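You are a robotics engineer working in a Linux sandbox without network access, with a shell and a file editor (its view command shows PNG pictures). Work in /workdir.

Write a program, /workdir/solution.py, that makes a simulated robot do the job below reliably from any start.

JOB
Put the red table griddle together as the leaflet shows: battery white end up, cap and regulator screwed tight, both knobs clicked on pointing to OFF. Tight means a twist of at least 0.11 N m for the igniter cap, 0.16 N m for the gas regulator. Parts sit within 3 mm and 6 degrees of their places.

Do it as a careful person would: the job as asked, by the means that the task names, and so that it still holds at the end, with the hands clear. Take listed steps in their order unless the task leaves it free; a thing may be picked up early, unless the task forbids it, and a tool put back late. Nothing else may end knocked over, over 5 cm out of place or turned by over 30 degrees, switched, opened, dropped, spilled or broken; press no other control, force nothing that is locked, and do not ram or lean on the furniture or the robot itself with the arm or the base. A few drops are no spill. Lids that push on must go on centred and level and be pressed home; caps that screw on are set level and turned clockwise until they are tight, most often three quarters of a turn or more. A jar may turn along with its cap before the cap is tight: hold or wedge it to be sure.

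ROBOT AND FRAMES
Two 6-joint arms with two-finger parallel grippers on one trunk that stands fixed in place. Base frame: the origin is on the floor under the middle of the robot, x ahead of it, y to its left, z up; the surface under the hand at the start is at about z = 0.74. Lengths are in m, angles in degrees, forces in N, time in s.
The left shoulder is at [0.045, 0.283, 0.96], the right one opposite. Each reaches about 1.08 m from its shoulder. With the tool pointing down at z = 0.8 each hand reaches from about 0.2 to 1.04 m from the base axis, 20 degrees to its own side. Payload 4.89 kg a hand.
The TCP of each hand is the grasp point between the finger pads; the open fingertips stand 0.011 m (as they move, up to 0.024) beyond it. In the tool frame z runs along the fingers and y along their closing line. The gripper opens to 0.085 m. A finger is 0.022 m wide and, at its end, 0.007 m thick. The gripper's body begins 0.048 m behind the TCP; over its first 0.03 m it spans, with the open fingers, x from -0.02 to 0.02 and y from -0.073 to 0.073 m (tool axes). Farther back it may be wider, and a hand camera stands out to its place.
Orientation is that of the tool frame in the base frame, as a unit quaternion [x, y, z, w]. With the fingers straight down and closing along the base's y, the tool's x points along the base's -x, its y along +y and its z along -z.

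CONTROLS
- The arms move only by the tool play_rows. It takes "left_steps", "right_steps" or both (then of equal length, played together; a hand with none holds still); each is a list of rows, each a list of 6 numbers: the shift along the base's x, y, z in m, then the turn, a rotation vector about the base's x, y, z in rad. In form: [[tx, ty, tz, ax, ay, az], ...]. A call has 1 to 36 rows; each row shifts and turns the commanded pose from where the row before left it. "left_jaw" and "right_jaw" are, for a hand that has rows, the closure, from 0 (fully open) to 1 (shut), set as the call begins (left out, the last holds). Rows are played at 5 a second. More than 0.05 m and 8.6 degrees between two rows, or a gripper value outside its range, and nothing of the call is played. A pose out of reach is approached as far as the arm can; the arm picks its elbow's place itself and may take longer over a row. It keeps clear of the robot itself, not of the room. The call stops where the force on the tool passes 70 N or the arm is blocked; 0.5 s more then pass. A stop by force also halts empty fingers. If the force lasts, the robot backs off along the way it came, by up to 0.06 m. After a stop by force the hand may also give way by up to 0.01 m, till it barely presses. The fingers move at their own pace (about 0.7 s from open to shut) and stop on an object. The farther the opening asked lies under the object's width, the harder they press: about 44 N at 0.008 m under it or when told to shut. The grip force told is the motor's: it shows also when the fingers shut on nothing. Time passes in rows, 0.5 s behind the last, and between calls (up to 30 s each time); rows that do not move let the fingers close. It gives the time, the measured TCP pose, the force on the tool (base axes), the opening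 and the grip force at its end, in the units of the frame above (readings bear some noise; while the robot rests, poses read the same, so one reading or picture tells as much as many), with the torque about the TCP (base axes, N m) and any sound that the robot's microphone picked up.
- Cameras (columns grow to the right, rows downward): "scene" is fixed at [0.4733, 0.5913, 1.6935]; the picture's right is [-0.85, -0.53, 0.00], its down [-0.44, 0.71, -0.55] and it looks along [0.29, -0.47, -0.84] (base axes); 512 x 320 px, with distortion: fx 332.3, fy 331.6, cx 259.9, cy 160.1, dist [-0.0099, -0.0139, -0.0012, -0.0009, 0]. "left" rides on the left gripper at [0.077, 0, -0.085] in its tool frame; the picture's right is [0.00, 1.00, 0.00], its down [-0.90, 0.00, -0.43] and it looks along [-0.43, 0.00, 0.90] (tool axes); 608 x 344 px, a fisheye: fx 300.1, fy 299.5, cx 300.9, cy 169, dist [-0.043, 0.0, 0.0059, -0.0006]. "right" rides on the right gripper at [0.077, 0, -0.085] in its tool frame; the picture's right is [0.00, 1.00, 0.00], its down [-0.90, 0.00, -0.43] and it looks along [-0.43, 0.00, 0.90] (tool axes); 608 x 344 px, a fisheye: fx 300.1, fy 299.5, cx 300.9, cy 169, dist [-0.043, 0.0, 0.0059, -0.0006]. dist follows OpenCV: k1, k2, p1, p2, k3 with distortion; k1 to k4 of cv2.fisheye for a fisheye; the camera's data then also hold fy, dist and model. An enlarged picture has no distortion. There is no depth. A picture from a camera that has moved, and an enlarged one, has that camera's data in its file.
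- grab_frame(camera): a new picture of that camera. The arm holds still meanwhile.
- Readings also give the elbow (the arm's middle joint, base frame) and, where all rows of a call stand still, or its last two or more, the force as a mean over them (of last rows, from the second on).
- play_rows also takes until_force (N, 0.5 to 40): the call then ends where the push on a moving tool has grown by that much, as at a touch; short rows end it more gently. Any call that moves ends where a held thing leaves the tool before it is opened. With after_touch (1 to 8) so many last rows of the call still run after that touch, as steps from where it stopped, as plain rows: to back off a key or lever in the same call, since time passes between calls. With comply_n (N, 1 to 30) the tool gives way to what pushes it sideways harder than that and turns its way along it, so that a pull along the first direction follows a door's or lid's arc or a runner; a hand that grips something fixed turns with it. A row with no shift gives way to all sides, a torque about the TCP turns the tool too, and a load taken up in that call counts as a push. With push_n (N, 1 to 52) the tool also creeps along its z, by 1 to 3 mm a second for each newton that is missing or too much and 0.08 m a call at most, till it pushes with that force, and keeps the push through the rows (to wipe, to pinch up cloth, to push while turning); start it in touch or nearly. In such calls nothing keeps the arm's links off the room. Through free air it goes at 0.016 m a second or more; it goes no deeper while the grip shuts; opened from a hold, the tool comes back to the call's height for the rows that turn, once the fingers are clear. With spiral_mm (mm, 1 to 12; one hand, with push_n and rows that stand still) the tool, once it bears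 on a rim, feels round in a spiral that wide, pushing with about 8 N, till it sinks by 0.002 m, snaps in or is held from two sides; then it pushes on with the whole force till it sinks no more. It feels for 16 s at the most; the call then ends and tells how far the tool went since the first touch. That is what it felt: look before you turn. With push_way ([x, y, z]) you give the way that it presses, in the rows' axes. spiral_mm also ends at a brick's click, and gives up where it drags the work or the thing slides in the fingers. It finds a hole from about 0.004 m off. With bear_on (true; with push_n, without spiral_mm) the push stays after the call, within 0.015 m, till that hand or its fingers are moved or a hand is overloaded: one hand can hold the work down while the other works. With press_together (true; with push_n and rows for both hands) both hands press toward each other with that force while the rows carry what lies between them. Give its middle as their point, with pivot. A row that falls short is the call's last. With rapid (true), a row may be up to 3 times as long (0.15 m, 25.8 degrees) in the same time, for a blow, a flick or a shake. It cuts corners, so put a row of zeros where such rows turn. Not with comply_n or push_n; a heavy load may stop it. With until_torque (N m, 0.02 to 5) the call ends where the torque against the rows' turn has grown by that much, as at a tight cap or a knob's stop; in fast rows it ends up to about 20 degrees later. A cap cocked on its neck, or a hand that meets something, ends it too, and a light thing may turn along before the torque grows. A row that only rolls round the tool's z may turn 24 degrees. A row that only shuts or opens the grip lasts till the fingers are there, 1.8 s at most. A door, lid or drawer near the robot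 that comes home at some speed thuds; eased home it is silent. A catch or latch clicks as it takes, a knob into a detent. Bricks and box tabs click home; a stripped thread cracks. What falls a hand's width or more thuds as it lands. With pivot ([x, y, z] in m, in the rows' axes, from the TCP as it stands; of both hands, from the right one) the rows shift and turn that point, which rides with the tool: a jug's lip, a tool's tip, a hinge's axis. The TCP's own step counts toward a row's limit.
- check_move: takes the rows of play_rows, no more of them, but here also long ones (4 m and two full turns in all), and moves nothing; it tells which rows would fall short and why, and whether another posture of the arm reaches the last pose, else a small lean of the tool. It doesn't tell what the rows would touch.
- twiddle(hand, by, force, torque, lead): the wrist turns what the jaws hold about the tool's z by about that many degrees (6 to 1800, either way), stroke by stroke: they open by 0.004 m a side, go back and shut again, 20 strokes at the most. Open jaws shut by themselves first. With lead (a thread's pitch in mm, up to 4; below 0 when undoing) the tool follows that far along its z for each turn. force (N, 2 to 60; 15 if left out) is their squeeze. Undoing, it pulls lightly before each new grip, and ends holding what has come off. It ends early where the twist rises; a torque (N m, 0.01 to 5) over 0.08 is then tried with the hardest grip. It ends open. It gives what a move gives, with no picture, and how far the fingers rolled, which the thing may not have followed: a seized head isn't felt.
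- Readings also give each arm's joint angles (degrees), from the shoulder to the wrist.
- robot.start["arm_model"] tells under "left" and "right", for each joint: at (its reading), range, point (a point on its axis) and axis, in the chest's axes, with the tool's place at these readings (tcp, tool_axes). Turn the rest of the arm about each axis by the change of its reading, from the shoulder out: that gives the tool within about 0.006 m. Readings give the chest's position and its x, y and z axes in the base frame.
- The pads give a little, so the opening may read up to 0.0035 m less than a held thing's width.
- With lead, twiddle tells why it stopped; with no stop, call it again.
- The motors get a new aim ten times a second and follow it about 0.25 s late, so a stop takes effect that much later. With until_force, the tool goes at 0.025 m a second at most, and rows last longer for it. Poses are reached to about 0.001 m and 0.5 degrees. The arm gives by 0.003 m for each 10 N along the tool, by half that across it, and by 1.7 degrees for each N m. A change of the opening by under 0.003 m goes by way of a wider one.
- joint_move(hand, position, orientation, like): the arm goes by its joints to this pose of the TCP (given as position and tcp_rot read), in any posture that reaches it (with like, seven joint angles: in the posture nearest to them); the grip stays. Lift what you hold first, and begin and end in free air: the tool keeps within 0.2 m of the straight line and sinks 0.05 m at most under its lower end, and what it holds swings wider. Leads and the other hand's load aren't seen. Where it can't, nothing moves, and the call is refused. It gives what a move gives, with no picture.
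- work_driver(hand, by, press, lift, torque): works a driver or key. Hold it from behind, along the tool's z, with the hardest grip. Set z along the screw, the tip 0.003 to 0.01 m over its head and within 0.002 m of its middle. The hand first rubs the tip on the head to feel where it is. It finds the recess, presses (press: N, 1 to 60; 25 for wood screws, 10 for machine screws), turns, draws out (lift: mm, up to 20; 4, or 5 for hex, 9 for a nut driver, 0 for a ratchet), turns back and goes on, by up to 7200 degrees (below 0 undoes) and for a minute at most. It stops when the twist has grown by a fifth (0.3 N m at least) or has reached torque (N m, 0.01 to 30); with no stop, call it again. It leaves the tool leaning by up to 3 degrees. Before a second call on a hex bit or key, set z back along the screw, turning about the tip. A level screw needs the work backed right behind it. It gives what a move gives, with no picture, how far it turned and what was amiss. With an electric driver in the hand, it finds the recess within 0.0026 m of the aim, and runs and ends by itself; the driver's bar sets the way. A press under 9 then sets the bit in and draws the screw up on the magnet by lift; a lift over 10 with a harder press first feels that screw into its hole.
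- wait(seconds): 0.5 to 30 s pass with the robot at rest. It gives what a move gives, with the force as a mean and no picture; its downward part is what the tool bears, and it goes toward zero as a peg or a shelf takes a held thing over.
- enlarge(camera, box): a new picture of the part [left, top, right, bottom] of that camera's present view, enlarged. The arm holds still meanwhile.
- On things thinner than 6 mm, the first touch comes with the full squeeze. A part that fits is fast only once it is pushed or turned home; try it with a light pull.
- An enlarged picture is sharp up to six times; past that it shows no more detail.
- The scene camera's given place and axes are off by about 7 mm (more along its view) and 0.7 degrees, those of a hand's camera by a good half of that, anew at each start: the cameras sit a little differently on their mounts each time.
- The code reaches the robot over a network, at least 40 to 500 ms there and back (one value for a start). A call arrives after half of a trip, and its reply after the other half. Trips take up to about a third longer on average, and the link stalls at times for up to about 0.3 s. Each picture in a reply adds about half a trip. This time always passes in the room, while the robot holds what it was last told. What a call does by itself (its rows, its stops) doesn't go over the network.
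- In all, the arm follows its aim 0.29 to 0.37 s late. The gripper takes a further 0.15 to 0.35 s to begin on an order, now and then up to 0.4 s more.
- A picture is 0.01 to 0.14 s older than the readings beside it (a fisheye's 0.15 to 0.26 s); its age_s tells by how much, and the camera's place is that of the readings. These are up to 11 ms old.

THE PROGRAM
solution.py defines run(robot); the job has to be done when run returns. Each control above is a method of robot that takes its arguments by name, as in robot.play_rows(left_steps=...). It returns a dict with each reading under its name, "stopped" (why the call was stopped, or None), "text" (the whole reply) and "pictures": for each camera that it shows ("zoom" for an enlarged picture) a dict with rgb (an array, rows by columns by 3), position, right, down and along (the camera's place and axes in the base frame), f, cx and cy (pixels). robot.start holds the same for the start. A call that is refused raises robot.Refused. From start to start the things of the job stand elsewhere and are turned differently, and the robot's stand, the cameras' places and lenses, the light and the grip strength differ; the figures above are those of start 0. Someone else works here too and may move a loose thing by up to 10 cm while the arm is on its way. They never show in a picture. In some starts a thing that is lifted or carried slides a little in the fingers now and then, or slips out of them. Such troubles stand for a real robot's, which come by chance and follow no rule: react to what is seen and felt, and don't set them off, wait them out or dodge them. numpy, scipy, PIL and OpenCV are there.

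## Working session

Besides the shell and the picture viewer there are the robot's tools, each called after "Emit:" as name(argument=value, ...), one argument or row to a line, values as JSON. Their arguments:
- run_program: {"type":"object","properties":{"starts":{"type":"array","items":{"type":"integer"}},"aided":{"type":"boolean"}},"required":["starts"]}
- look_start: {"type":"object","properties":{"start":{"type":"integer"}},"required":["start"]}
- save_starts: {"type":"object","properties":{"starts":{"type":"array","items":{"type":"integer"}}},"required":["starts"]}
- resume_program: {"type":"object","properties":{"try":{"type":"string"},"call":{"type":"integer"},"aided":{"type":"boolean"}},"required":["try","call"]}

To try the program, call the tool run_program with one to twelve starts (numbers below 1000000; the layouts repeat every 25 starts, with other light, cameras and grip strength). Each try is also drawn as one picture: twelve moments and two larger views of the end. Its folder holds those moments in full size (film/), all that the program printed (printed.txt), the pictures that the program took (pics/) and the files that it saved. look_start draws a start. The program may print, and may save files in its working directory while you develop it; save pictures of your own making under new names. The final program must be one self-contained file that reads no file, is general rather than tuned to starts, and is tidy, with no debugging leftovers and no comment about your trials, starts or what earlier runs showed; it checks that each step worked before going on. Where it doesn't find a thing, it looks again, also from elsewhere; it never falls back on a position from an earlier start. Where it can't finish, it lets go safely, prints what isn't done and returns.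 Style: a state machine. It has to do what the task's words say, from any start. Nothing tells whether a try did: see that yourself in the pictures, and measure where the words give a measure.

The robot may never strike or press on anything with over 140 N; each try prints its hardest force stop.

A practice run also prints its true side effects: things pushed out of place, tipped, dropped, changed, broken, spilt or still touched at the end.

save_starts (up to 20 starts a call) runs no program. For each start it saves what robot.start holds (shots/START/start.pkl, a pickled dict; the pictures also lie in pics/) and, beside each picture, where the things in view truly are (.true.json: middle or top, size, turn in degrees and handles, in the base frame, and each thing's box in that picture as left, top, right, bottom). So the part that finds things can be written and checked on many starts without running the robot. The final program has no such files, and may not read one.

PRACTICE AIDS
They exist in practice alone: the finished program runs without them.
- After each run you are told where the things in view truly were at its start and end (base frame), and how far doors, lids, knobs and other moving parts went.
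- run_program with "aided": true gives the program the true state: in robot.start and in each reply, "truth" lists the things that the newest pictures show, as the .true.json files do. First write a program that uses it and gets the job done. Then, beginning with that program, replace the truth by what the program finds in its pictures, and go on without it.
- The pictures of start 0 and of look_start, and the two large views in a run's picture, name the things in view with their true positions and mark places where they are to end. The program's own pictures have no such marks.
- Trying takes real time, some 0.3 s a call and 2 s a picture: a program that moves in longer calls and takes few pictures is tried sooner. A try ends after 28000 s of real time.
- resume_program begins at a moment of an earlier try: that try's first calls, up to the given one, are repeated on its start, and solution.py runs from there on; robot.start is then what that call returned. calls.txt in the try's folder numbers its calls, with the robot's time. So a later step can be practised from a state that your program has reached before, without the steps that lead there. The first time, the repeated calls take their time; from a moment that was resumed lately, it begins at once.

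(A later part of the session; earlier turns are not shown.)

```bash
cd /workdir/dev; cat src/a_geometry.py src/b_shapes.py
```

```text
import copy
import enum
import itertools
import re
from dataclasses import dataclass, replace
from functools import cached_property, lru_cache, partial
from operator import attrgetter

import cv2
import numpy as np
from scipy.spatial import ConvexHull
from scipy.spatial.transform import Rotation

inv = np.linalg.inv
norm = np.linalg.norm


# ---------------------------------------------------------------- poses
# A pose is a 4 x 4 matrix. Lengths are in mm and angles in degrees throughout.

def motion(v):
    """The pose for a shift v[:3] and a rotation vector v[3:]."""
    pose = np.eye(4)
    pose[:3, :3] = cv2.Rodrigues(np.radians(np.array(v[3:], float)))[0]
    pose[:3, 3] = v[:3]
    return pose


def shift(x=0, y=0, z=0):
    return motion([x, y, z, 0, 0, 0])


def turn(x=0, y=0, z=0):
    return motion([0, 0, 0, x, y, z])


UP, DOWN = np.array([0.0, 0, 1]), turn(y=180)


def rotvec(pose):
    return np.degrees(cv2.Rodrigues(np.ascontiguousarray(pose[:3, :3]))[0].ravel())


def moved(pose, points):
    return np.asarray(points, float) @ pose[:3, :3].T + pose[:3, 3]


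def about(point, v):
    """The motion v taken about a point."""
    return shift(*point) @ motion(v) @ shift(*-np.asarray(point, float))


def unit(v):
    return v / (norm(v, axis=-1, keepdims=True) + 1e-12)


def angle(a, b):
    return float(np.degrees(np.arccos(np.clip(unit(a) @ unit(b), -1, 1))))


def grid(*axes):
    return np.array(list(itertools.product(*axes)), float)


def steps(reach, step):
    return np.arange(-reach, reach + step / 2, step)


def depth_in(polygon, points):
    """How far the points lie inside a convex polygon, seen from above."""
    inward = unit(np.roll(polygon, -1, 0) - polygon)[:, ::-1] * [-1, 1]
    return (points[:, :2] @ inward.T - (polygon * inward).sum(1)).min(1)


# ---------------------------------------------------------------- solids

TABLE, GREY, RED, ORANGE, BRASS, WOOD, BLUE, DARK, SHINY = range(9)


class Solid:
    """A convex solid between two polygons, maybe with bores that are open at the top."""

    def __init__(self, low, high, colour, smooth=False, creases=(True, True), bores=()):
        self.low, self.high, self.colour = low, high, colour
        self.smooth, self.creases, self.bores = smooth, creases, bores
        around = np.roll(low, -1, 0) - low
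        self.sides = unit(np.cross(around, high - low))
        self.up = unit(np.cross(around[0], around[1]))
        self.normals = np.vstack([self.sides, -self.up, self.up])
        self.levels = (self.normals * np.vstack([low, low[0], high[0]])).sum(1)
        corners = np.vstack([low, high])
        self.centre = corners.mean(0)
        self.radius = norm(corners - self.centre, axis=1).max()

    def placed(self, pose):
        return Solid(moved(pose, self.low), moved(pose, self.high), self.colour, self.smooth, self.creases,
                     [bore.placed(pose) for bore in self.bores])

    def edges(self, inside=False):
        """Each edge as its ends, the normals of its two faces, and whether it is a crease."""
        sides = -self.sides if inside else self.sides
        for i, side in enumerate(sides):
            yield self.low[i - 1], self.low[i], sides[i - 1], self.up if inside else -self.up, self.creases[0]
            yield self.high[i - 1], self.high[i], sides[i - 1], self.up, self.creases[1]
            yield self.low[i], self.high[i], sides[i - 1], side, not self.smooth
        for bore in self.bores:
            yield from bore.edges(True)

    def span(self, eye, rays, margin, faces=None):
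        rate = rays @ self.normals[:faces].T + 1e-12
        reach = (self.levels[:faces] - margin - self.normals[:faces] @ eye) / rate
        return np.where(rate < 0, reach, 0).max(1), np.where(rate > 0, reach, np.inf).min(1)

    def hit(self, eye, rays, margin):
        """How far each ray goes till it meets the solid, shrunk by margin."""
        enter, leave = self.span(eye, rays, margin)
        for bore in self.bores:
            first, last = bore.span(eye, rays, -margin, -1)
            enter = np.where((first <= enter) & (enter <= last), last, enter)
        return np.where(enter < leave, enter, np.inf)

    def distance(self, points):
        gap = (points @ self.normals.T - self.levels).max(1)
        for bore in self.bores:
            gap = np.maximum(gap, -(points @ bore.normals[:-1].T - bore.levels[:-1]).max(1))
        return gap


def box(x, y, z, colour=GREY, **more):
    (x0, x1), (y0, y1) = sorted(x), sorted(y)
    return Solid(*(np.array([[x0, y0, h], [x1, y0, h], [x1, y1, h], [x0, y1, h]], float) for h in z), colour, **more)


def tub(core, radius, z, colour=GREY, **more):
    """A tapering box with round corners; core holds the half sizes between the corners' centres."""
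    a = np.radians([quarter + part for quarter in range(0, 360, 90) for part in (0, 30, 60, 90)])
    centres = np.repeat([[1, 1], [-1, 1], [-1, -1], [1, -1]], 4, 0) * core
    rings = [np.c_[centres + r * np.c_[np.cos(a), np.sin(a)], np.full(16, h)] for r, h in zip(radius, z)]
    return Solid(*rings, colour, smooth=True, **more)


def rod(at, radius, z, colour=GREY, facets=32, frame=np.eye(4), **more):
    """A cylinder, or with two radii a cone, along the z of frame."""
    a = np.linspace(0, 2 * np.pi, facets, endpoint=False)
    rings = [moved(frame, np.c_[at[0] + r * np.cos(a), at[1] + r * np.sin(a), np.full(facets, h)])
             for r, h in zip(np.broadcast_to(radius, 2), z)]
    return Solid(*rings, colour, smooth=facets > 8, **more)


class Shape:
    """Solids that move as one, with points along their edges."""

    def __init__(self, solids, spacing=2.0, edges=()):
        self.solids, self.colours, rows = solids, [solid.colour for solid in solids], []
        for a, b, left, right, crease in itertools.chain(edges, *(solid.edges() for solid in solids)):
            count = int(np.ceil(norm(b - a) / spacing))
            along = (np.arange(count)[:, None] + 0.5) / count
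            rows.append(np.c_[a + along * (b - a), np.tile(np.r_[unit(b - a), left, right, crease], (count, 1))])
        self.points, self.tangents, self.left, self.right, crease = np.split(np.vstack(rows), [3, 6, 9, 12], 1)
        self.crease = crease[:, 0] > 0
        self.centre = (self.points.min(0) + self.points.max(0)) / 2
        self.radius = norm(self.points - self.centre, axis=1).max()
        self.hull = self.points[np.unique(np.round(self.points / 3), axis=0, return_index=True)[1]]

    @cached_property
    def corners(self):
        return self.hull[ConvexHull(self.hull).vertices]

    def lowest(self, poses):
        return (poses[..., 2, :3] @ self.corners.T).min(-1) + poses[..., 2, 3]

    def cast(self, pose, eye, rays, margin=0.0):
        """The length and the colour of each ray's first hit."""
        eye, rays = moved(inv(pose), eye), rays @ pose[:3, :3]
        depth, colour = np.full(len(rays), np.inf), np.full(len(rays), TABLE)
        for solid in self.solids:
            to = solid.centre - eye
            near = np.flatnonzero(to @ to - (rays @ to) ** 2 < (solid.radius + 3) ** 2)
            if len(near):
                hit = solid.hit(eye, rays[near], margin)
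                closer = hit < depth[near]
                depth[near[closer]], colour[near[closer]] = hit[closer], solid.colour
        return depth, colour

    def outline(self, pose, eye):
        """The edge points that can be seen from the eye, as indices."""
        to = moved(inv(pose), eye) - self.points
        left, right = (to * self.left).sum(1) > 0, (to * self.right).sum(1) > 0
        index = np.flatnonzero((left != right) | (left & self.crease))
        rays = moved(pose, self.points[index]) - eye
        return index[self.cast(pose, eye, unit(rays), 0.2)[0] > norm(rays, axis=1)]

    def distance(self, pose, points, within=30.0):
        """The gap between each point and the shape, as far as it is under within."""
        points, gaps = moved(inv(pose), points), np.full(len(points), float(within))
        close = np.flatnonzero(norm(points - self.centre, axis=1) < self.radius + within)
        for solid in self.solids:
            near = close[norm(points[close] - solid.centre, axis=1) < solid.radius + within]
            if len(near):
                gaps[near] = np.minimum(gaps[near], solid.distance(points[near]))
        return gaps


def clearance(a, pose_a, b, pose_b, within=30.0):
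    if norm(moved(pose_a, a.centre) - moved(pose_b, b.centre)) > a.radius + b.radius + within:
        return within
    return min(b.distance(pose_b, moved(pose_a, a.hull), within).min(),
               a.distance(pose_a, moved(pose_b, b.hull), within).min())


# ---------------------------------------------------------------- the things
# Each frame lies at the middle of the thing's foot. The body's x points to its back, its y to its left.

def body_shape():
    solids = [
        box((-90, 90), (-139.9, 139.9), (12, 69.6), RED, bores=[box((-87, 87), (-137, 137), (15, 69.6))]),
        box((-87, 87), (-137, 137), (14, 16.3)),
        box((-70, 70), (-110, 110), (0, 12), DARK),
        box((-169.4, -90), (-139.9, 139.9), (12, 46), RED),
        box((90, 101), (-59.6, 129.6), (30, 55.3), RED, bores=[box((93.5, 97.9), (-55.7, 125.7), (34, 55.3))]),
        box((90, 145.7), (-132.4, -71.8), (22, 37.6), bores=[box((94, 141.7), (-128.4, -75.8), (25, 37.6))]),
        rod((-133, 110), 9.9, (46, 58), DARK, bores=[rod((-133, 110), 7.4, (46, 58))]),
        rod((-133, -110), 11.4, (46, 49.8), BRASS, facets=6),
        rod((-133, -110), 4.85, (49.8, 61), BRASS, facets=16)]
    for side in (1, -1):
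        solids += [
            box((-64.6, 64.6), (139.9 * side, 151 * side), (30, 55.3), RED,
                bores=[box((-60.7, 60.7), (143.5 * side, 147.9 * side), (34, 55.3))]),
            rod((-133, 43 * side), 19.3, (46, 48)),
            rod((-133, 43 * side), 2.7, (48, 59.3), BRASS, facets=12)]
        for end, pin in ((-1, (4, 2.6)), (1, (2.2, 1.3))):
            post = (72 * end, 122 * side)
            solids += [
                rod(post, 9.1, (16, 82), bores=[rod(post, 4.8, (66, 82))]),
                box((60.8 * end, 83 * end), (46 * side, 74 * side), (16, 33.7)),
                rod((72 * end, 60 * side), pin, (33.7, 42.8), facets=12)]
    return Shape(solids, 3)


def guard_shape(length):
    return Shape([box((-1.5, 1.5), (-length / 2, length / 2), (0, 52), SHINY)])


def plate_shape():
    solids = [
        box((-89.8, 89.8), (-138, 138), (14.3, 17.7), DARK, creases=(True, False)),
        box((-89.8, -86.4), (-138, 138), (14.3, 23.3), DARK),
        box((86.4, 89.8), (-87.5, 138), (14.3, 37.8), DARK),
        box((86.4, 89.8), (-138, -117.5), (14.3, 37.8), DARK),
        box((89, 112), (-117.5, -87.5), (14.3, 17.7))]
    for side in (1, -1):
        solids.append(box((-89.8, 89.8), (134.6 * side, 138 * side), (14.3, 37.8), DARK))
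        solids += [rod((72 * end, 122 * side), 4, (0, 14.3), DARK, facets=12) for end in (1, -1)]
    return Shape(solids, 3)


ALONG_X = shift(z=9) @ turn(y=90)
BURNER_SHAPE = Shape([
    rod((0, 0), 9, (-36, 62), frame=ALONG_X),
    rod((0, 0), 9, (-62, -36), BRASS, frame=ALONG_X),
    box((-83, -61), (-12, 12), (0, 3), bores=[rod((-72, 0), 5, (0, 3))]),
    box((61, 83), (-12, 12), (0, 3), bores=[rod((72, 0), 3.5, (0, 3))])])
BATTERY_SHAPE = Shape([rod((0, 0), 7, (0, 35.5), BLUE), rod((0, 0), 7, (35.5, 48.5)), rod((0, 0), 2.6, (48.5, 50))])
HOLDER_SHAPE = Shape([box((-22, 22), (-22, 22), (0, 20), WOOD, bores=[rod((0, 0), 8.4, (6, 20))])])
CAP_SHAPE = Shape([
    rod((0, 0), 14, (-19.1, 0), ORANGE, frame=DOWN, creases=(False, True), bores=[rod((0, 0), 10.6, (-17, 0), frame=DOWN)]),
    rod((0, 0), 10.5, (15, 17), DARK, creases=(False, False)),
    rod((0, 0), (13.7, 13.2), (18.7, 20), ORANGE, creases=(False, False))])
REGULATOR_SHAPE = Shape([
    rod((0, 0), 11.5, (0, 17), BRASS),
    rod((0, 0), 18, (17, 35.3), creases=(True, False)),
    rod((0, 0), (17.6, 6), (35, 39.4), creases=(False, False)),
    rod((0, 0), 6, (39, 50), creases=(False, True))])
KNOB_SHAPE = Shape([
    rod((0, 0), 17.8, (0, 14), DARK, creases=(True, False)),
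    rod((0, 0), (17.5, 15), (13.7, 20), DARK, creases=(False, False)),
    box((1, 15.5), (-2, 2), (19.5, 20.5), ORANGE)])
CUP_SHAPE = Shape([tub((17.4, 20.6), (3.7, 5.4), (1.5, 39.3), SHINY,
                       bores=[tub((17.4, 20.6), (1, 2.65), (2.6, 39.3), creases=(False, True))])])
BLOCK_SHAPE = Shape([box((-55, 55), (-100, 100), (0, 20), WOOD, bores=[
    box((x - 2.3, x + 2.3), (-half, half), (6, 20)) for x, half in ((-40, 61), (0, 61), (40, 91))])], 3)


# ---------------------------------------------------------------- the hand

CAMERA = shift(77, 0, -85) @ turn(y=-25.5) @ turn(z=90)


def fingertip(opening):
    """How far the fingertips stand beyond the TCP."""
    return 24 - 57.15 + np.sqrt(57.15 ** 2 - (opening / 2 - 5.6) ** 2) + opening / 200


def pads_shape(opening):
    """The sharp edges of the two pads, as the hand's camera sees them."""
    end, facing, edges = fingertip(opening) - 3.87, np.array([1.0, 0, -1]), []
    top, low = end - 34, end - 3.5
    for side in (1, -1):
        face, inner, outer = (side * (opening / 2 + y) for y in (0.02, 1.53, 6.65))
        for a, b in (((11, inner, top), (11, inner, low)), ((11, outer, top), (11, outer, low)),
                     ((11, inner, top), (11, outer, top)), ((11, face, end), (11, outer, end)),
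                     ((-10.8, face, top), (-10.8, face, low)), ((10, face, top), (-10, face, top)),
                     ((-10.8, face, top), (-10.8, face + 3.5 * side, top))):
            edges.append((np.array(a), np.array(b), facing, facing, True))
    return Shape([], 0.5, edges)


@lru_cache(maxsize=32)
def hand_shape(opening, whole=True):
    """The room that the hand takes with its camera, or only what that camera sees of it."""
    tip, half, solids = fingertip(opening), opening / 2, []
    for side in (1, -1):
        links = (7, 61 + half / 6, tip - 92), (half + 2, half + 32, tip - 49), (half + 2, half + 14, tip - 38)
        rings = [box((-deep, deep), (side * inner, side * outer), (z, z)).low
                 for (inner, outer, z), deep in zip(links, [19.5] * 3 if whole else (19.5, 13.5, 11))]
        solids += [
            box((-11, 11), (side * half, side * (half + 7)), (tip - 38, tip)),
            box((-8, 8), (side * (half + 7), side * (half + 13)), (tip - 38, tip - 8)),
            Solid(rings[0], rings[1], DARK), Solid(rings[1], rings[2], DARK)]
    if whole:
        return Shape(solids + [rod((0, 0), 42, (-200, -64), facets=8), box((30, 100), (-22, 22), (-125, -78))], 4)
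    return Shape(solids + [box((-20, 30), (-30, 30), (-100, -59.3), DARK)], 4)
```

```bash
cd /workdir/dev; cat src/c_vision.py
```

```text
# ---------------------------------------------------------------- pictures

TABLE_TOP = 740.2
RANDOM = np.random.default_rng(0)
SURE, LIKELY, FAINT = 0.85, 0.62, 0.5       # merits of a find
# How far a pose may be off along and about x, y and z. A search leaves alone what is under 1.
RESTING = np.array([3, 3, 0.4, 0.1, 0.1, 6])
RIDING = np.array([2, 2, 0.9, 2, 2, 0.9])
SLOTTED = np.array([1, 1.5, 0.5, 0.3, 2, 0.9])
PINCHED = np.array([2, 0.2, 2, 0.9, 4, 0.9])
TUMBLED = np.array([3, 3, 3, 6, 6, 6])
# Red over green and blue over green, as logarithms against the table's, for each colour but DARK.
HUES = np.float32([[0, 0], [0.12, 0.17], [0.9, 0.07], [0.62, -0.6], [0.36, -0.8], [0.3, -0.15], [-0.35, 0.58]])
# How well the colour seen (column) speaks for the colour due (row).
ALIKE = np.array([
    [1.0, 0.0, 0.0, 0.0, 0.0, 0.0, 0.0, 0.0],
    [0.0, 1.0, 0.0, 0.0, 0.0, 0.2, 0.0, 0.5],
    [0.0, 0.0, 1.0, 0.0, 0.0, 0.0, 0.0, 0.5],
    [0.0, 0.0, 0.4, 1.0, 0.3, 0.7, 0.0, 0.0],
    [0.0, 0.0, 0.0, 0.6, 1.0, 0.5, 0.0, 0.0],
    [0.0, 0.0, 0.0, 0.0, 0.0, 1.0, 0.0, 0.0],
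    [0.0, 0.0, 0.0, 0.0, 0.0, 0.0, 1.0, 0.0],
    [0.0, 0.3, 0.0, 0.0, 0.0, 0.0, 0.0, 1.0],
    [0.3, 1.0, 0.3, 0.0, 0.0, 0.6, 0.0, 0.9]])
# Points spread evenly through the unit cube.
SCATTER = np.arange(1, 5001)[:, None] * 1.2207440846 ** -np.arange(1, 4) % 1


@lru_cache(maxsize=8192)
def sketch(shape, x, y, z, scale):
    """Points on a shape, round it, on its edges and a little along these, as seen from one side; with their colours."""
    eye, band = shape.centre + unit(np.array([x, y, z])) * np.exp(scale / 2.5), 4 + shape.radius / 12
    count, home = 240 if shape.radius > 100 else 80, np.eye(4)
    low, high = shape.points.min(0) - band, shape.points.max(0) + band
    rays = unit(low + (high - low) * SCATTER[:14 * count] - eye)
    depth, colour = shape.cast(home, eye, rays)
    depth = np.where(np.isfinite(depth), depth, shape.cast(home, eye, rays, -band)[0] + band)
    weight, edges = np.bincount(colour)[colour] ** -0.6 * np.isfinite(depth), shape.outline(home, eye)
    shares = (np.arange(count) + 0.5) / count
    picks = np.concatenate([np.searchsorted(total, shares * total[-1]) for total in
                            (np.cumsum(weight * (colour != TABLE)), np.cumsum(weight * (colour == TABLE)))])
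    edges = edges[(shares * len(edges)).astype(int)] if len(edges) else np.zeros(count, int)
    points = np.vstack([eye + rays[picks] * np.minimum(depth[picks, None], 999),
                        shape.points[edges], shape.points[edges] + shape.tangents[edges]])
    return np.float32(points).reshape(4, count, 3), colour[picks[:count]]


class View:
    """A picture from a hand's camera. mount is that camera's pose on the tool, tint the table's hue in it."""

    def __init__(self, picture, mount, tint=None):
        given = np.eye(4)
        u, _, vt = np.linalg.svd(np.c_[picture['right'], picture['down'], picture['along']])
        given[:3, :3], given[:3, 3] = u @ vt, np.array(picture['position']) * 1000
        self.tool = given @ inv(CAMERA)
        self.camera = self.tool @ mount
        self.eye = self.camera[:3, 3]
        self.focal, self.middle = float(picture['f']), np.float32([picture['cx'], picture['cy']])
        self.hiders = []
        self.rgb = cv2.GaussianBlur(picture['rgb'].astype(np.float32), (0, 0), 0.6)
        self.size = np.array(self.rgb.shape[1::-1])
        self.contrast = np.sqrt(self.rgb + 4) @ np.float32([[6, 22, 11], [6, -22, 11], [6, 0, -22]])
        self.tint, self.labels = self.colours(tint)
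        self.edges = self.find_edges()
        self.uncovered = np.zeros_like(self.labels)

    def colours(self, tint):
        """The table's hue, found here if not given, and each pixel's colour."""
        logs = np.log(self.rgb + 8)
        hue, light = logs[..., ::2] - logs[..., 1:2], logs.mean(2)
        if tint is None:
            green = -hue.sum(2)
            low, high = np.percentile(green, [86, 94])
            tint = np.median(hue[(green >= low) & (green <= high)], 0)
        labels = (((hue - tint)[..., None, :] - HUES) ** 2).sum(3).argmin(2)
        table = np.r_[light[labels == TABLE], light[labels == RED] + 0.5, light.mean()]
        labels[np.median(table) - light > np.array([9, 0.55, 1, 1, 9, 9, 9])[labels]] = DARK
        return tint, np.uint8(labels)

    def find_edges(self):
        """For each of eight directions, the pixels on an edge that runs that way."""
        smooth = cv2.GaussianBlur(self.contrast, (0, 0), 1.3)
        slope = cv2.Sobel(smooth, -1, 1, 0) + 1j * cv2.Sobel(smooth, -1, 0, 1)
        slope = np.sqrt((slope ** 2).sum(2)) * 10
        edges = cv2.Canny(np.int16(slope.real), np.int16(slope.imag), 90, 150, L2gradient=True) > 0
        return np.array([edges & (np.abs(np.cos(np.angle(slope) - way)) < 0.36) for way in np.arange(8) * np.pi / 8])

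    @cached_property
    def to_edge(self):
        return np.dstack([cv2.distanceTransform(np.uint8(~edges), cv2.DIST_L2, 3) for edges in self.edges])

    def for_hunting(self, on_table):
        """The same view without the known shapes' edges and without what lies off the table."""
        view, known = copy.copy(self), np.zeros(self.edges.shape, np.uint8)
        for shape, pose, _ in self.hiders:
            _, pixels, normals = self.edge_points(shape, pose)
            along = 5 * normals[:, ::-1] * [1, -1]
            for way, mask in enumerate(known):
                near = np.abs(normals @ [np.cos(way * np.pi / 8), np.sin(way * np.pi / 8)]) < 0.6
                cv2.polylines(mask, np.int32(np.stack([pixels - along, pixels + along], 1)[near]), False, 1, 7)
        view.edges = self.edges & (known == 0)
        vars(view).pop('to_edge', None)
        view.uncovered = cv2.dilate((self.edges & known).max(0), np.ones((7, 7)))
        (free, odd), rays = self.backdrop, self.rays(self.lattice())
        ground = self.eye + rays * ((TABLE_TOP - self.eye[2]) / np.minimum(rays[:, 2], -0.01))[:, None]
        view.backdrop = np.where((free < np.inf) | (self.as_picture(on_table(ground)) > 0), free, 0), odd
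        return view

    def among(self, hiders):
        """The same view with more known shapes in it, each as (shape, pose, margin)."""
        view = copy.copy(self)
        view.hiders = self.hiders + hiders
        vars(view).pop('backdrop', None)
        return view

    def project(self, points):
        return self.pixels(moved(inv(self.camera), points))

    def pixels(self, local):
        return self.middle + self.focal * local[..., :2] / np.maximum(local[..., 2:], 1)

    def rays(self, pixels):
        return unit(np.c_[(pixels - self.middle) / self.focal, np.ones(len(pixels))]) @ self.camera[:3, :3].T

    def cast(self, rays):
        """How far the sight is free of known shapes along each ray, and the colour that is due there."""
        free, due = np.full(len(rays), np.inf), np.full(len(rays), TABLE)
        for shape, pose, margin in self.hiders:
            depth, colour = shape.cast(pose, self.eye, rays, -margin)
            due = np.where(depth + 2 * margin < free, colour, due)
            free = np.minimum(free, depth + 2 * margin)
        return free, due

    def lattice(self):
        return grid(*(np.arange(2, size, 4) for size in self.size))

    def as_picture(self, values):
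        """A picture from one value for each pixel of the lattice."""
        coarse = np.float32(values).reshape(len(range(2, self.size[0], 4)), -1).T
        return cv2.resize(coarse, tuple(self.size), interpolation=cv2.INTER_NEAREST)

    @cached_property
    def backdrop(self):
        """Two pictures: how far the sight is free, and how little the known shapes explain the colour seen."""
        free, due = map(self.as_picture, self.cast(self.rays(self.lattice())))
        return np.pad(free[1:-1, 1:-1], 1), np.float32(1 - ALIKE[due.astype(int), self.labels])

    def sees(self, points):
        pixels, rays = self.project(points), points - self.eye
        return ((pixels > 4) & (pixels < self.size - 5)).all(1) & (self.cast(unit(rays))[0] > norm(rays, axis=1))

    @staticmethod
    def sample(image, pixels):
        lots = np.array_split(np.clip(pixels, -10, 2000).astype(np.float32), len(pixels) // 30000 + 1)
        return np.concatenate([cv2.remap(image, lot, None, cv2.INTER_LINEAR, borderMode=cv2.BORDER_REPLICATE)
                               for lot in lots])

    def ground(self, wanted):
        """Where the rays of some of the wanted pixels meet a known shape or the table's plane."""
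        rows, columns = np.nonzero(wanted[::4, ::4])
        rays = self.rays(4.0 * np.c_[columns, rows])
        depth = np.minimum(self.backdrop[0][4 * rows, 4 * columns], (TABLE_TOP - self.eye[2]) / rays[:, 2])
        points = self.eye + rays * depth[:, None]
        return points[(rays[:, 2] < -0.45) & (points[:, 2] < TABLE_TOP + 100)]

    def bare_points(self, table):
        """Places where no known shape is in the way and the table is seen, or is not seen."""
        wanted = ((self.labels == TABLE) == table) & (self.backdrop[0] == np.inf)
        return self.ground(cv2.erode(np.uint8(wanted), np.ones((9, 9))))

    def odd_points(self, shape):
        """Places that show a colour of the shape where no known shape explains it, or beside an edge."""
        odd = cv2.erode(np.uint8(self.backdrop[1] > 0.45), np.ones((5, 5))) | (self.to_edge.min(2) < 1.2)
        return self.ground(odd & (ALIKE[shape.colours].max(0) > 0.8)[self.labels])

    def tally(self, shape, poses, slack):
        """For each pose, the shares that agree and that are seen: of the shape's colours, its ground and its edges."""
        poses = np.float32(inv(self.camera) @ poses)
        eyes = -(poses[:, None, :3, 3] @ poses[:, :3, :3])[:, 0] - shape.centre
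        sides = np.round(np.c_[5 * unit(eyes), 2.5 * np.log(np.maximum(norm(eyes, axis=1), shape.radius + 50))])
        _, first, side = np.unique(sides @ [1, 16, 256, 4096], return_index=True, return_inverse=True)
        points, colours = (np.array(lot)[side] for lot in zip(*(sketch(shape, *key) for key in sides[first])))
        points = points @ poses[:, None, :3, :3].swapaxes(2, 3) + poses[:, None, None, :3, 3]
        pixels, depth = self.pixels(points), np.sqrt(np.einsum('...i,...i', points[:, :3], points[:, :3]))
        at = np.clip(pixels[:, :3] + 0.5, 0, self.size - 1).astype(np.int32) @ np.int32([1, self.size[0]])
        (free, odd), labels = self.backdrop, self.labels.take(at[:, :2])
        along = pixels[:, 3] - pixels[:, 2]
        way = np.round(np.arctan2(along[..., 1], along[..., 0]) * 8 / np.pi).astype(np.int32) % 8
        miss = self.to_edge.take(8 * at[:, 2] + way) / (1.5 + slack * self.focal / depth[:, 2])
        blame = 0.5 + 0.4 * (ALIKE[shape.colours].max(0) == 1)
        alike = ALIKE[colours, labels[:, 0]] * (0.8 + 0.2 * odd.take(at[:, 0])) - 2.0 * self.uncovered.take(at[:, 0])
        agreed = np.stack([alike, 1 - blame[labels[:, 1]] * odd.take(at[:, 1]), 1 / (1 + miss ** 2)], 1)
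        seen = free.take(at) > depth - 3 - slack
        return np.array([(agreed * seen).mean(2), seen.mean(2)])

    def edge_points(self, shape, pose):
        """The shape's edge points in view: their places, their pixels and the edges' normals there."""
        index = shape.outline(pose, self.eye)
        points, tangents = moved(pose, shape.points[index]), shape.tangents[index] @ pose[:3, :3].T
        pixels = self.project(points)
        keep = np.flatnonzero(self.sees(points) & (np.abs((unit(points - self.eye) * tangents).sum(1)) < 0.96))
        keep = keep[np.unique(np.round(pixels[keep] / 3) @ [1, 1000], return_index=True)[1]]
        along = unit(self.project(points[keep] + 0.1 * tangents[keep]) - pixels[keep])
        return points[keep], pixels[keep], along[:, ::-1] * [1, -1]

    def edge_profiles(self, pixels, normals, reach):
        """The strength of an edge at each half pixel along the normals, up to reach either way."""
        line = pixels[:, None] + steps(reach + 3, 0.5)[:, None] * normals[:, None]
        beside = 1.3 * (normals[:, ::-1] * [1, -1])[:, None]
        profile = sum(self.sample(self.contrast, line + k * beside) for k in (-1, 0, 1)) / 3
        slope = cv2.filter2D(profile, -1, np.float32([[-0.06, -0.22, -0.38, 0, 0.38, 0.22, 0.06]]))
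        return norm(slope, axis=2)[:, 6:-6]

    def nearest_edges(self, pixels, normals, reach):
        """The offset and the strength of the edge that best fits each point."""
        strength, offsets = self.edge_profiles(pixels, normals, reach + 0.5), steps(reach, 0.5)
        before, here, after = strength[:, :-2], strength[:, 1:-1], strength[:, 2:]
        merit = ((here >= before) & (here > after)) * np.sqrt(here) * np.exp(-(offsets / reach) ** 2)
        best = np.arange(len(pixels)), merit.argmax(1)
        curve = np.minimum(before[best] - 2 * here[best] + after[best], -1e-6)
        between = np.clip(0.25 * (before[best] - after[best]) / curve, -0.5, 0.5)
        return offsets[best[1]] + between, here[best] * (merit[best] > 0)


def fit(shape, pose, views, spread, frame, reaches=(6, 4, 3, 2, 2)):
    """Draws a pose onto the edges in the views; gives it with the share of edge points that then lie on an edge.

    spread tells how far the pose may be off, as a motion in frame.
    """
    prior, spread, support = pose, np.array(spread, float), 0.0
    nudges = [frame @ motion(0.01 * axis) @ inv(frame) for axis in np.eye(6)]
    for reach in reaches:
        rows = [np.zeros((0, 8))]
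        for view in views:
            points, pixels, normals = view.edge_points(shape, pose)
            if len(points):
                nudged = view.project(np.array([moved(nudge, points) for nudge in nudges]))
                rows.append(np.c_[((nudged - pixels) * normals).sum(2).T / 0.01,
                                  np.transpose(view.nearest_edges(pixels, normals, reach))])
        rows = np.vstack(rows)
        if len(rows) < 8:
            return pose, 0.0
        rates, misses, weights = rows[:, :6], rows[:, 6], np.clip(rows[:, 7] / 8 - 0.2, 0, 1)
        off = inv(frame) @ pose @ inv(prior) @ frame
        step = np.zeros(6)
        for scale in reach * np.array([1, 0.6, 0.4, 0.3, 0.3]):
            trust = weights / (1 + ((misses - rates @ step) / scale) ** 2) ** 2 / (4 * reach)
            step = np.linalg.solve(rates.T @ (rates * trust[:, None]) + np.diag(spread ** -2),
                                   rates.T @ (trust * misses) - np.r_[off[:3, 3], rotvec(off)] / spread ** 2)
        pose = frame @ motion(step) @ inv(frame) @ pose
        support = float(np.mean((np.abs(misses - rates @ step) < 1.5) & (weights > 0.1)))
    return pose, support


def jiggled(shape, poses, size, spread, axes):
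    """The poses, each moved at random by about size, in the directions about the axes that spread leaves free."""
    arms = np.sqrt(((shape.corners - shape.centre) ** 2 @ (1 - np.eye(3))).max(0))
    moves = RANDOM.normal(0, size, (len(poses), 2, 3)) * (RANDOM.random((len(poses), 2, 3)) < 0.6)
    moves[:, 1] = (poses[:, :3, :3] @ (1.3 * moves[:, 1] / arms)[..., None])[..., 0]
    moves = (moves @ axes * (spread >= 1).reshape(2, 3)) @ axes.T
    middles = poses[:, :3, :3] @ shape.centre + poses[:, :3, 3] + moves[:, 0]
    poses = centred(shape, Rotation.from_rotvec(moves[:, 1]).as_matrix() @ poses[:, :3, :3], middles)
    poses[:, 2, 3] += np.maximum(TABLE_TOP - 1.5 - shape.lowest(poses), 0)
    return poses


def centred(shape, turns, middles):
    poses = np.tile(np.eye(4), (len(turns), 1, 1))
    poses[:, :3, :3], poses[:, :3, 3] = turns, middles - turns @ shape.centre
    return poses


def distinct(shape, poses, worth, count, apart):
    """The best poses that differ from each other."""
    marks = (poses[:, :3, :3] @ np.c_[shape.centre, shape.centre[:, None] + np.diag(np.ptp(shape.hull, axis=0)) / 2]
             + poses[:, :3, 3:]).reshape(len(poses), -1)
    order, kept = np.argsort(-worth)[:3000], []
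    while len(order) and len(kept) < count:
        kept.append(order[0])
        order = order[norm(marks[order] - marks[order[0]], axis=1) > 2 * apart]
    return poses[kept]


class Match:
    """Matches a shape with views. spread tells how far a pose may be off, along and about the axes."""

    def __init__(self, shape, views, spread, axes=np.eye(3)):
        self.shape, self.views, self.spread, self.axes = shape, views, spread, axes
        self.due = (0.5 if shape.radius < 60 else 0.25) * (1 + 0.4 * len(views))    # the share that has to be seen

    def tally(self, poses, slack):
        return np.concatenate([sum(view.tally(self.shape, lot, slack) for view in self.views)
                               for lot in np.array_split(poses, len(poses) // 1000 + 1)], 1)

    def shares(self, poses, slack):
        """What agrees, of what is seen. Too little seen counts against a pose."""
        agreed, seen = self.tally(poses, slack)
        return np.maximum(agreed, 0) / np.maximum(seen, self.due)

    def merits(self, poses, slack):
        return (self.shares(poses, slack) ** [0.5, 0.25, 0.5]).prod(1)

    def judge(self, pose):
        """Fits a pose and gives its merit, from 0 to 1, with it."""
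        frame = shift(*moved(pose, self.shape.centre))
        frame[:3, :3] = self.axes
        pose, support = fit(self.shape, pose, self.views, self.spread, frame)
        colours, ground, edges = self.shares(pose[None], 0)[0]
        return np.sqrt(colours * np.sqrt(ground) * min(support, 1.7 * edges)), pose

    def search(self, seeds, size, count, allowed=lambda poses: 1):
        """Lets the best count of the seed poses climb to what the views show, in steps of about size at first."""
        poses, worth = seeds, self.merits(seeds, size / 2) * allowed(seeds)
        for step, count in zip(np.geomspace(size, 0.7, 9), np.geomspace(count, 2 + count / 20, 9).round()):
            poses = distinct(self.shape, poses, worth, count, max(step, 3))
            for _ in range(3 if self.spread is TUMBLED else 1):
                tried = jiggled(self.shape, np.repeat(poses, 40, 0), step, self.spread, self.axes)
                tried[::40] = poses
                worth = (self.merits(tried, step / 2) * allowed(tried)).reshape(-1, 40)
                poses, worth = tried[worth.argmax(1) + 40 * np.arange(len(poses))], worth.max(1)
        return [self.judge(pose) for pose in poses]

    def near(self, pose, enough, moves=(np.eye(4),)):
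        """The best find close to a pose, or to where one of the likely moves takes it; it strays only for a clear gain."""
        self.due = np.clip(0.85 * self.tally(pose[None], 0)[1, 0], self.due / 5, self.due)
        poses = pose @ np.array(moves)
        strays = norm((poses - pose)[:, :3] @ np.c_[self.shape.corners, np.ones(len(self.shape.corners))].T, axis=1).max(1)
        size, here = max(3, self.shape.radius / 25), self.judge(poses[(self.merits(poses, 1) - 0.008 * strays.clip(0, 8)).argmax()])
        if here[0] >= enough:
            return here
        seeds = jiggled(self.shape, np.repeat(pose[None], 600, 0), 2 * size, self.spread, self.axes)
        there = best_of(self.search(seeds, size, 8))
        return there if there[0] > here[0] + 0.1 else here


def best_of(finds):
    return max(finds, key=lambda find: find[0], default=(0.0, None))


def aligned_by_end(view, shape, pose):
    """The pose of a sheet seen edge-on, shifted along its y to where the even light on its upper edge ends."""
    eye, (_, half, height), offsets = moved(inv(pose), view.eye), shape.points.max(0), steps(10, 0.1)
    outward = np.sign(eye[1])
    strip = grid(steps(1, 0.5), outward * (half + offsets), [height * (eye[2] > height / 2)]).reshape(5, -1, 3)
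    light = view.sample(view.rgb.mean(2), view.project(moved(pose, strip))).mean(0)
    fall = light[:-6] - light[6:]
    ends = np.flatnonzero((fall[:-1] > 10) & (fall[:-1] > fall[1:]))
    if abs(eye[0]) > 20 or not len(ends) or not view.sees(moved(pose, strip[2, :ends[0] + 6])).all():
        return pose
    return pose @ shift(y=outward * offsets[ends[0] + 4])


def pointer_turn(view, pose):
    """How far a knob's pointer is turned from where the knob's pose has it; None if it is not seen."""
    points = grid(steps(14, 0.25), steps(14, 0.25), [20.5])
    points = points[(norm(points[:, :2], axis=1) < 13.5) & view.sees(moved(pose, points))]
    if len(points) < 4000:
        return None
    warmth = view.sample(view.contrast, view.project(moved(pose, points))[:, None])[:, 0, 2]
    low, high = np.percentile(warmth, [50, 97])
    mark = points[warmth > (low + high) / 2, :2]
    sizes, axes = np.linalg.eigh(np.cov(mark.T))
    way = axes[:, 1] * np.sign(axes[:, 1] @ mark.mean(0))
    return float(np.degrees(np.arctan2(way[1], way[0]))) if 5 * sizes[0] < sizes[1] < 25 else None


def camera_mount(picture, opening):
    """The camera's pose on the tool, from the pads' light side faces; None if they are not made out."""
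    view, pads = View(picture, CAMERA), pads_shape(opening)
    tip, marks = fingertip(opening), []
    for side in (1, -1):
        marks += [(11, side * (opening / 2 + y), tip - z, sign) for z in range(12, 36, 4)
                  for y, sign in ((0.6, -1), (2.5, 1), (5.7, 1), (7.6, -1))]
        marks += [(11, side * (opening / 2 + y), tip - z, sign) for y in (2.5, 3.5, 4.5, 5.5)
                  for z, sign in ((39.2, -1), (36.5, 1))]
    marks = np.array(marks)
    offsets = grid(steps(15, 0.75), steps(15, 0.75), steps(18, 1.5)) @ view.camera[:3, :3].T
    light = view.sample(cv2.GaussianBlur(view.contrast.sum(2), (0, 0), 1.5),
                        view.project(moved(view.tool, marks[:, :3]) + offsets[:, None]))
    pose = shift(*offsets[(light @ marks[:, 3]).argmax()]) @ view.tool
    pose, support = fit(pads, pose, [view], [10, 10, 10, 1, 1, 1], shift(*moved(pose, pads.centre)), (4, 4, 3, 2, 2))
    return inv(pose) @ view.camera if support > 0.7 else None
```

```bash
cd /workdir/dev; cat src/d_hand.py src/f_plans.py
```

```text
# ---------------------------------------------------------------- the arms

WIDE_BOX, NEAR_BOX = [131, 2, 471, 342], [186, 110, 416, 340]
STILL = [0.0] * 6


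class Trouble(Exception):
    """A step did not work."""


def heading(tool):
    """The turn of the closing line about the upright."""
    return np.degrees(np.arctan2(-tool[..., 0, 1], tool[..., 1, 1]))


def raised(pose, height):
    return shift(z=height) @ pose


def withdrawn(tool, height):
    """The tool raised along the faces of its pads."""
    way = UP - tool[2, 1] * tool[:3, 1]
    return shift(*way * height / way[2]) @ tool


def swing_and_twist(tool):
    """The lean of a tool as a rotation vector, and its turn about the upright without that lean."""
    swing = unit(np.cross(tool[:3, 2], UP)) * angle(tool[:3, 2], -UP)
    return np.r_[swing[:2], heading(turn(*-swing) @ tool)]


def between(start, end, share):
    """A pose on the way; the twist never passes the wrist's end stop."""
    x, y, twist = (1 - share) * swing_and_twist(start) + share * swing_and_twist(end)
    return shift(*((1 - share) * start + share * end)[:3, 3]) @ turn(x, y) @ turn(z=twist) @ DOWN


def rows_between(start, end, step):
    swing = sum(norm(rotvec(between(start, end, share + 0.25) @ inv(between(start, end, share))))
                for share in (0, 0.25, 0.5, 0.75))
    count = int(max(norm(end[:3, 3] - start[:3, 3]) / step, swing / min(7, 0.3 * step))) + 1
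    poses = [between(start, end, share) for share in np.linspace(0, 1, count + 1)]
    return [np.r_[(b - a)[:3, 3] / 1000, np.radians(rotvec(b @ inv(a)))].tolist() for a, b in zip(poses, poses[1:])]


def in_step(rows, arm):
    """The rows for a point that lies at arm from the TCP and moves with the tool."""
    for row in rows:
        swung = moved(turn(*np.degrees(row[3:])), arm)
        yield np.r_[row[:3] + (swung - arm) / 1000, row[3:]]
        arm = swung


class Hand:
    """One arm with its gripper and camera. Its pose is the reading, corrected by the last picture's place."""

    def __init__(self, robot, side, sounds):
        self.robot, self.side, self.sounds = robot, side, sounds
        self.sign = 1 if side == 'left' else -1
        axes = np.array(robot.start['chest axes']).T
        self.shoulder = 1000 * (axes @ robot.start['arm_model'][side]['point'][0] + robot.start['chest position'])
        self.mount, self.tint, self.bias = CAMERA, None, np.eye(4)
        self.partner = self.span = None     # the other hand and its pose on this one, while both carry one thing
        self.read(robot.start)
        self.home = shift(540, 560 * self.sign, TABLE_TOP + 300) @ DOWN

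    def read(self, reply):
        self.reading = np.eye(4)
        self.reading[:3, :3] = Rotation.from_quat(reply[self.side + '_tcp_rot']).as_matrix()
        self.reading[:3, 3] = 1000 * np.array(reply[self.side + '_position'])
        self.opening = 1000 * reply[self.side + '_gripper_width']
        self.stopped, self.text = reply['stopped'] or '', reply['text']
        if self.partner:
            self.partner.read(reply)

    def call(self, control, **options):
        """Runs a control, and notes the snap of a knob that clicks on and the pop of one that comes loose."""
        reply = control(**options)
        self.sounds += re.findall('snap|pop', ' '.join(re.findall('heard: .*', reply['text'])))
        return reply

    @property
    def pose(self):
        return self.bias @ self.reading

    def reaches(self, tools):
        """Whether the arm gets to these poses without stretching out or meeting the wrist's end stop."""
        wrist = tools[..., :3, 3] - 242 * tools[..., :3, 2] - self.shoulder
        out = np.maximum(norm(wrist[..., :2], axis=-1), 134)
        pan = np.arctan2(wrist[..., 1], wrist[..., 0]) + self.sign * np.arcsin(133.7 / out)
        ahead = np.stack([np.cos(pan), np.sin(pan), 0 * pan], -1)
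        wrist = wrist - 100 * unit(np.cross(tools[..., :3, 2], np.cross(UP, ahead)))
        roll = np.maximum(np.abs(heading(tools) - np.degrees(pan)), np.abs(heading(tools)))
        return (out > 330) & (np.hypot((wrist * ahead).sum(-1), wrist[..., 2]) < 808) & (roll < 160)

    def drawn_in(self, tool):
        """The pose, moved toward the shoulder as far as the reach needs."""
        inward = unit((self.shoulder - tool[:3, 3]) * [1, 1, 0])
        return next(filter(self.reaches, (shift(*way * inward) @ tool for way in range(0, 60, 3))), tool)

    def gaze(self, point, yaw):
        """The pose from which the camera looks at a point, leaning outward no more than the reach needs; or None."""
        tool = shift(*point) @ turn(z=yaw) @ DOWN @ shift(-45, 0, -160)
        outward = np.cross(unit((point - self.shoulder) * [1, 1, 0]), UP)
        leaning = (about(point, np.r_[0, 0, 0, lean * outward]) @ tool for lean in range(0, 31, 5))
        return next((pose for pose in leaning if self.reaches(pose)), None)

    def pair(self, partner):
        self.partner, self.span = partner, partner and inv(self.pose) @ partner.pose

    def play(self, rows, opening=None, catch_up=STILL, **options):
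        """Plays rows. A partner keeps in step, and adds catch_up to each of its own."""
        if opening is not None:
            options[self.side + '_jaw'] = float(np.clip(1 - opening / 85, 0, 1))
        for part in np.array_split(rows, (len(rows) + 35) // 36):
            options[self.side + '_steps'] = part.tolist()
            if self.partner:
                alongside = in_step(part, (self.partner.pose - self.pose)[:3, 3])
                options[self.partner.side + '_steps'] = np.add(list(alongside), catch_up).tolist()
            self.read(self.call(self.robot.play_rows, **options))
            if self.stopped:
                break

    def move(self, *poses, step=45.0, **options):
        """Goes through the poses, halting at each; tells whether it got to the end."""
        rows = []
        for start, end in zip((self.pose,) + poses, poses):
            rows += [STILL] * bool(rows) + rows_between(start, end, step)
        self.play(rows, catch_up=np.r_[self.ways_left(self.pose)[-1] / 1000 / len(rows), 0, 0, 0], **options)
        return not self.stopped

    def ways_left(self, pose):
        """The shifts that this hand and its partner lack, for this one to be at a pose; they keep their distance."""
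        ways = [(pose - self.pose)[:3, 3]]
        if self.partner:
            way, along = (pose @ self.span - self.partner.pose)[:3, 3], unit((self.partner.pose - self.pose)[:3, 3])
            ways.append(way + (ways[0] - way) @ along * along)
        return np.array(ways)

    def height_over(self, pose):
        return -self.ways_left(pose)[:, 2].min()

    def go(self, *poses, **options):
        allowed = 8 if self.move(*poses, **options) else 3
        if norm((self.pose - poses[-1])[:3, 3]) > allowed:
            raise Trouble(f'the {self.side} hand fell short: {self.stopped or "out of reach"}')

    def settle(self, pose, within):
        """Makes up for the arm's scatter."""
        for _ in range(4):
            ways = self.ways_left(pose)
            if norm(ways[:, :2], axis=1).max() < within and np.abs(ways[:, 2]).max() < 1.5:
                break
            self.go(pose)

    def bear_down(self, push, rows=[STILL] * 4, **options):
        self.play(rows, push_n=push, push_way=[0, 0, -1], **options)

    def feel_round(self, push, half_axes, enough):
        """Bears lightly on what is held and moves it in a widening spiral, till the tool is no higher than enough."""
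        spiral = [(0.15 + i / 42) * (i > 0) * moved(turn(z=30 * i), (1, 0, 0)) * np.r_[half_axes, 0] for i in range(37)]
        rows = np.diff(moved(turn(z=heading(self.pose)), spiral), axis=0) / 1000
        for part in np.split(np.c_[rows, 0 * rows], 9):
            if self.height_over(enough) > 0 and 'left the tool' not in self.stopped:
                self.bear_down(push, part)

    def set_jaws(self, opening):
        self.play([STILL], opening)

    def holds(self, width):
        return 'left the tool' not in self.stopped and all(
            abs(hand.opening - width) < min(3.5, 0.65 * width) for hand in (self, self.partner or self))

    def screw(self, by, **options):
        """Turns what lies between the fingers; gives how far they rolled."""
        self.read(self.call(self.robot.twiddle, hand=self.side, by=by, **options))
        return abs(float(re.search(r'fingers rolled: (\S+)', self.text)[1]))

    def picture(self, box):
        return self.call(self.robot.enlarge, camera=self.side, box=box)['pictures']['zoom']

    def look(self):
        view = View(self.picture(WIDE_BOX), self.mount, self.tint)
        self.tint, self.bias = view.tint, view.tool @ inv(self.reading)
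        return view.among([(hand_shape(self.opening, False), view.tool, 0.7)])


# ---------------------------------------------------------------- choosing a hold

CARRY_HEIGHT = TABLE_TOP + 100
MEETING = np.array([700, 0, TABLE_TOP + 200])
Purpose = enum.Enum('Purpose', 'SEAT STAGE PASS BRACE SLIDE')


@dataclass
class Stance:
    """A hand holding the part at one of its poses."""
    hand: Hand
    hold: Hold
    pose: np.ndarray
    cost: float = 0.0
    spare: float = 20.0     # how much wider than the part the jaws may be

    @property
    def tool(self):
        return self.pose @ self.hold.tool


@dataclass
class Plan:
    purpose: Purpose
    pick: Stance
    put: Stance
    then: 'Plan' = None     # how the other hand goes on

    @property
    def cost(self):
        return self.pick.cost + self.put.cost + (self.then.cost if self.then else 0)


def stances(hand, hold, poses, lean=47, slope=32, lift=True):
    """Those of the part's poses at which a hand reaches it with this hold, the least awkward first."""
    tools = poses @ hold.tool
    leans, slopes = np.degrees([np.arccos(np.clip(-tools[:, 2, 2], -1, 1)), np.arcsin(np.abs(tools[:, 2, 1]).clip(0, 1))])
    good = (leans < lean + 1) & (slopes < slope)
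    if not good.any():
        return []
    tops = tools.copy()
    tops[:, 2, 3] += np.maximum(CARRY_HEIGHT - poses[:, 2, 3], 30) if lift else 50
    good &= hand.reaches(tools) & hand.reaches(tops)
    costs = leans / 16 + slopes / 8 + np.abs(heading(tools) + 15 * hand.sign) / 60
    return [Stance(hand, hold, poses[i], costs[i]) for i in np.argsort(costs) if good[i]]


def handy(hand, kind, pose):
    """Whether a hand reaches a part at a pose with a plain hold and little lean."""
    lean, poses = 0 if kind.lead else min(15, kind.lean / 1.5), pose @ np.array(kind.same)
    return any(stances(hand, hold, poses, lean, 3) for hold in kind.plain_holds)


def meeting(giver, first, second):
    """The part's pose between the arms at which two tools on it lean alike, each toward its own side."""
    up, left = -unit(first[:3, 2] + second[:3, 2]), giver.sign * unit(second[:3, 2] - first[:3, 2])
    pose = shift(*MEETING)
    pose[:3, :3] = [np.cross(left, up), left, up]
    return pose @ shift(*-(first + second)[:3, 3] / 2)


class Planner:
    """Finds the next move for a part that lies at a pose."""

    def __init__(self, world, hands, part, pose, lift=True):
        self.world, self.hands, self.part, self.kind, self.pose, self.lift = world, hands, part, part.kind, pose, lift
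        poses = pose @ np.array(self.kind.same)
        picks = (stances(hand, hold, poses, slope=48, lift=lift) for hand in hands for hold in self.kind.holds)
        self.picks = [options for options in picks if options]
        for stance in itertools.chain(*self.picks):
            stance.cost += stance.hold.cost + 2 * (stance.hand.sign * (pose[1, 3] - 40) < 0)
        self.pick = lru_cache(None)(lambda index: self.clearest(self.picks[index], (20, 14, 9, 6)))

    def clearest(self, options, spares, fits=lambda pose: True):
        """The best of the stances in which the hand is clear of everything, or None."""
        best = None
        for stance in options:
            hold = stance.hold
            if best and best.cost <= stance.cost:
                break
            if self.world.gap(hand_shape(hold.width, False), stance.tool, self.part) < 0.8 or not fits(stance.pose):
                continue
            for spare in (10, 7) if hold.flat else spares:
                shape, cost = hand_shape(hold.width + spare), stance.cost + max(spares[0] - spare, 0) / 8
                if (not best or cost < best.cost) and shape.lowest(stance.tool) > TABLE_TOP + 0.8:
                    gap = min(self.world.gaps(shape, stance.tool, [self.part], 5))
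                    if gap > 0.8 and (not best or cost + (5 - gap) / 2 < best.cost):
                        best = replace(stance, cost=cost + (5 - gap) / 2, spare=spare)
        return best

    def move(self, purpose, goals, lean=47, fits=lambda pose: True):
        """The best way for one hand to take the part to one of the poses goals(hold), or None."""
        options, best, least = [], None, np.inf
        for index, (first, *_) in enumerate(self.picks):
            poses = np.reshape(goals(first.hold), (-1, 4, 4))
            puts = stances(first.hand, first.hold, poses, lean, lift=self.lift)
            if puts:
                options.append((first.cost + puts[0].cost, index, puts))
        for bound, index, puts in sorted(options):
            pick = bound < least and self.pick(index)
            put = pick and pick.cost + puts[0].cost < least and self.clearest(puts, (9,), fits)
            if put and pick.cost + put.cost < least:
                best, least = Plan(purpose, pick, put), pick.cost + put.cost
        return best

    def seats(self):
        return raised(self.world.seat(self.part), self.kind.rest) @ np.array(self.kind.same)

    def seat(self):
        seats = self.seats()
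        return self.move(Purpose.SEAT, lambda hold: seats, self.kind.lean)

    def seat_together(self):
        """The right hand and then the left take a heavy part on opposite sides of its middle."""
        planners = {hand.side: Planner(self.world, [hand], self.part, self.pose) for hand in self.hands}
        plans, seats = [], self.seats()
        for x, y, z in {hold.point for hold in self.kind.holds if hold.point[1] > 0}:
            lead = planners['left'].move(Purpose.SEAT, lambda hold: seats if hold.point == (x, y, z) else [])
            brace = planners['right'].move(Purpose.BRACE, lambda hold: seats if hold.point == (-x, -y, z) else [])
            if lead and brace:
                plans.append(replace(brace, then=lead))
        return min(plans, key=attrgetter('cost'), default=None)

    def stage(self, upright, go_on):
        """A move to a free spot on the table from which go_on finds the way."""
        for spot in self.world.free_spots(self.part):
            turns = shift(*spot, TABLE_TOP) @ np.array(ROUND)[:, None]
            plan = self.move(Purpose.STAGE, lambda hold: turns @ self.kind.rests(hold, upright),
                             fits=lambda pose: self.world.room(self.part, pose) > 12)
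            if plan and go_on(Planner(self.world, self.hands, self.part, plan.put.pose)):
                return plan
        return None

    def hand_over(self):
        """A way in which one hand picks up a long part and the other takes it over and seats it."""
        plans = []
        for giver, taker in itertools.permutations(self.hands) if self.part.shape.radius > 60 else ():
            order = sorted((options[0].cost, index) for index, options in enumerate(self.picks)
                           if options[0].hand is giver)
            picks = itertools.islice(filter(None, (self.pick(index) for _, index in order)), 12)
            puts = filter(None, (stances(taker, hold, self.seats(), self.kind.lean) for hold in self.kind.holds))
            puts = sorted(puts, key=lambda options: options[0].cost + options[0].hold.cost)
            puts = list(itertools.islice(filter(None, (self.clearest(options, (9,)) for options in puts)), 24))
            for pick, put, same in itertools.product(picks, puts, self.kind.same):
                first, second = pick.hold.tool, same @ put.hold.tool
                if 40 < angle(first[:3, 2], second[:3, 2]) < 125:
                    pose = meeting(giver, first, second)
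                    give, take = Stance(giver, pick.hold, pose), Stance(taker, put.hold, pose @ same)
                    if giver.reaches(give.tool) and taker.reaches(take.tool):
                        plans.append(Plan(Purpose.PASS, pick, give, Plan(Purpose.SEAT, take, put)))
        plans.sort(key=lambda plan: plan.pick.cost + plan.then.put.cost + plan.then.put.hold.cost)
        return next((plan for plan in plans if self.apart(plan.put, plan.then.pick)), None)

    @staticmethod
    def apart(give, take):
        first, second = (hand_shape(stance.hold.width + stance.spare) for stance in (give, take))
        return all(clearance(first, give.tool, second, take.tool @ shift(z=-back), 10) > 7 for back in (0, 20, 40))

    def short_way(self):
        return self.seat() or self.stage(True, Planner.seat) or self.hand_over()

    def any_way(self):
        if self.kind.heavy:
            return self.seat_together()
        return self.short_way() or self.stage(False, Planner.short_way)
```

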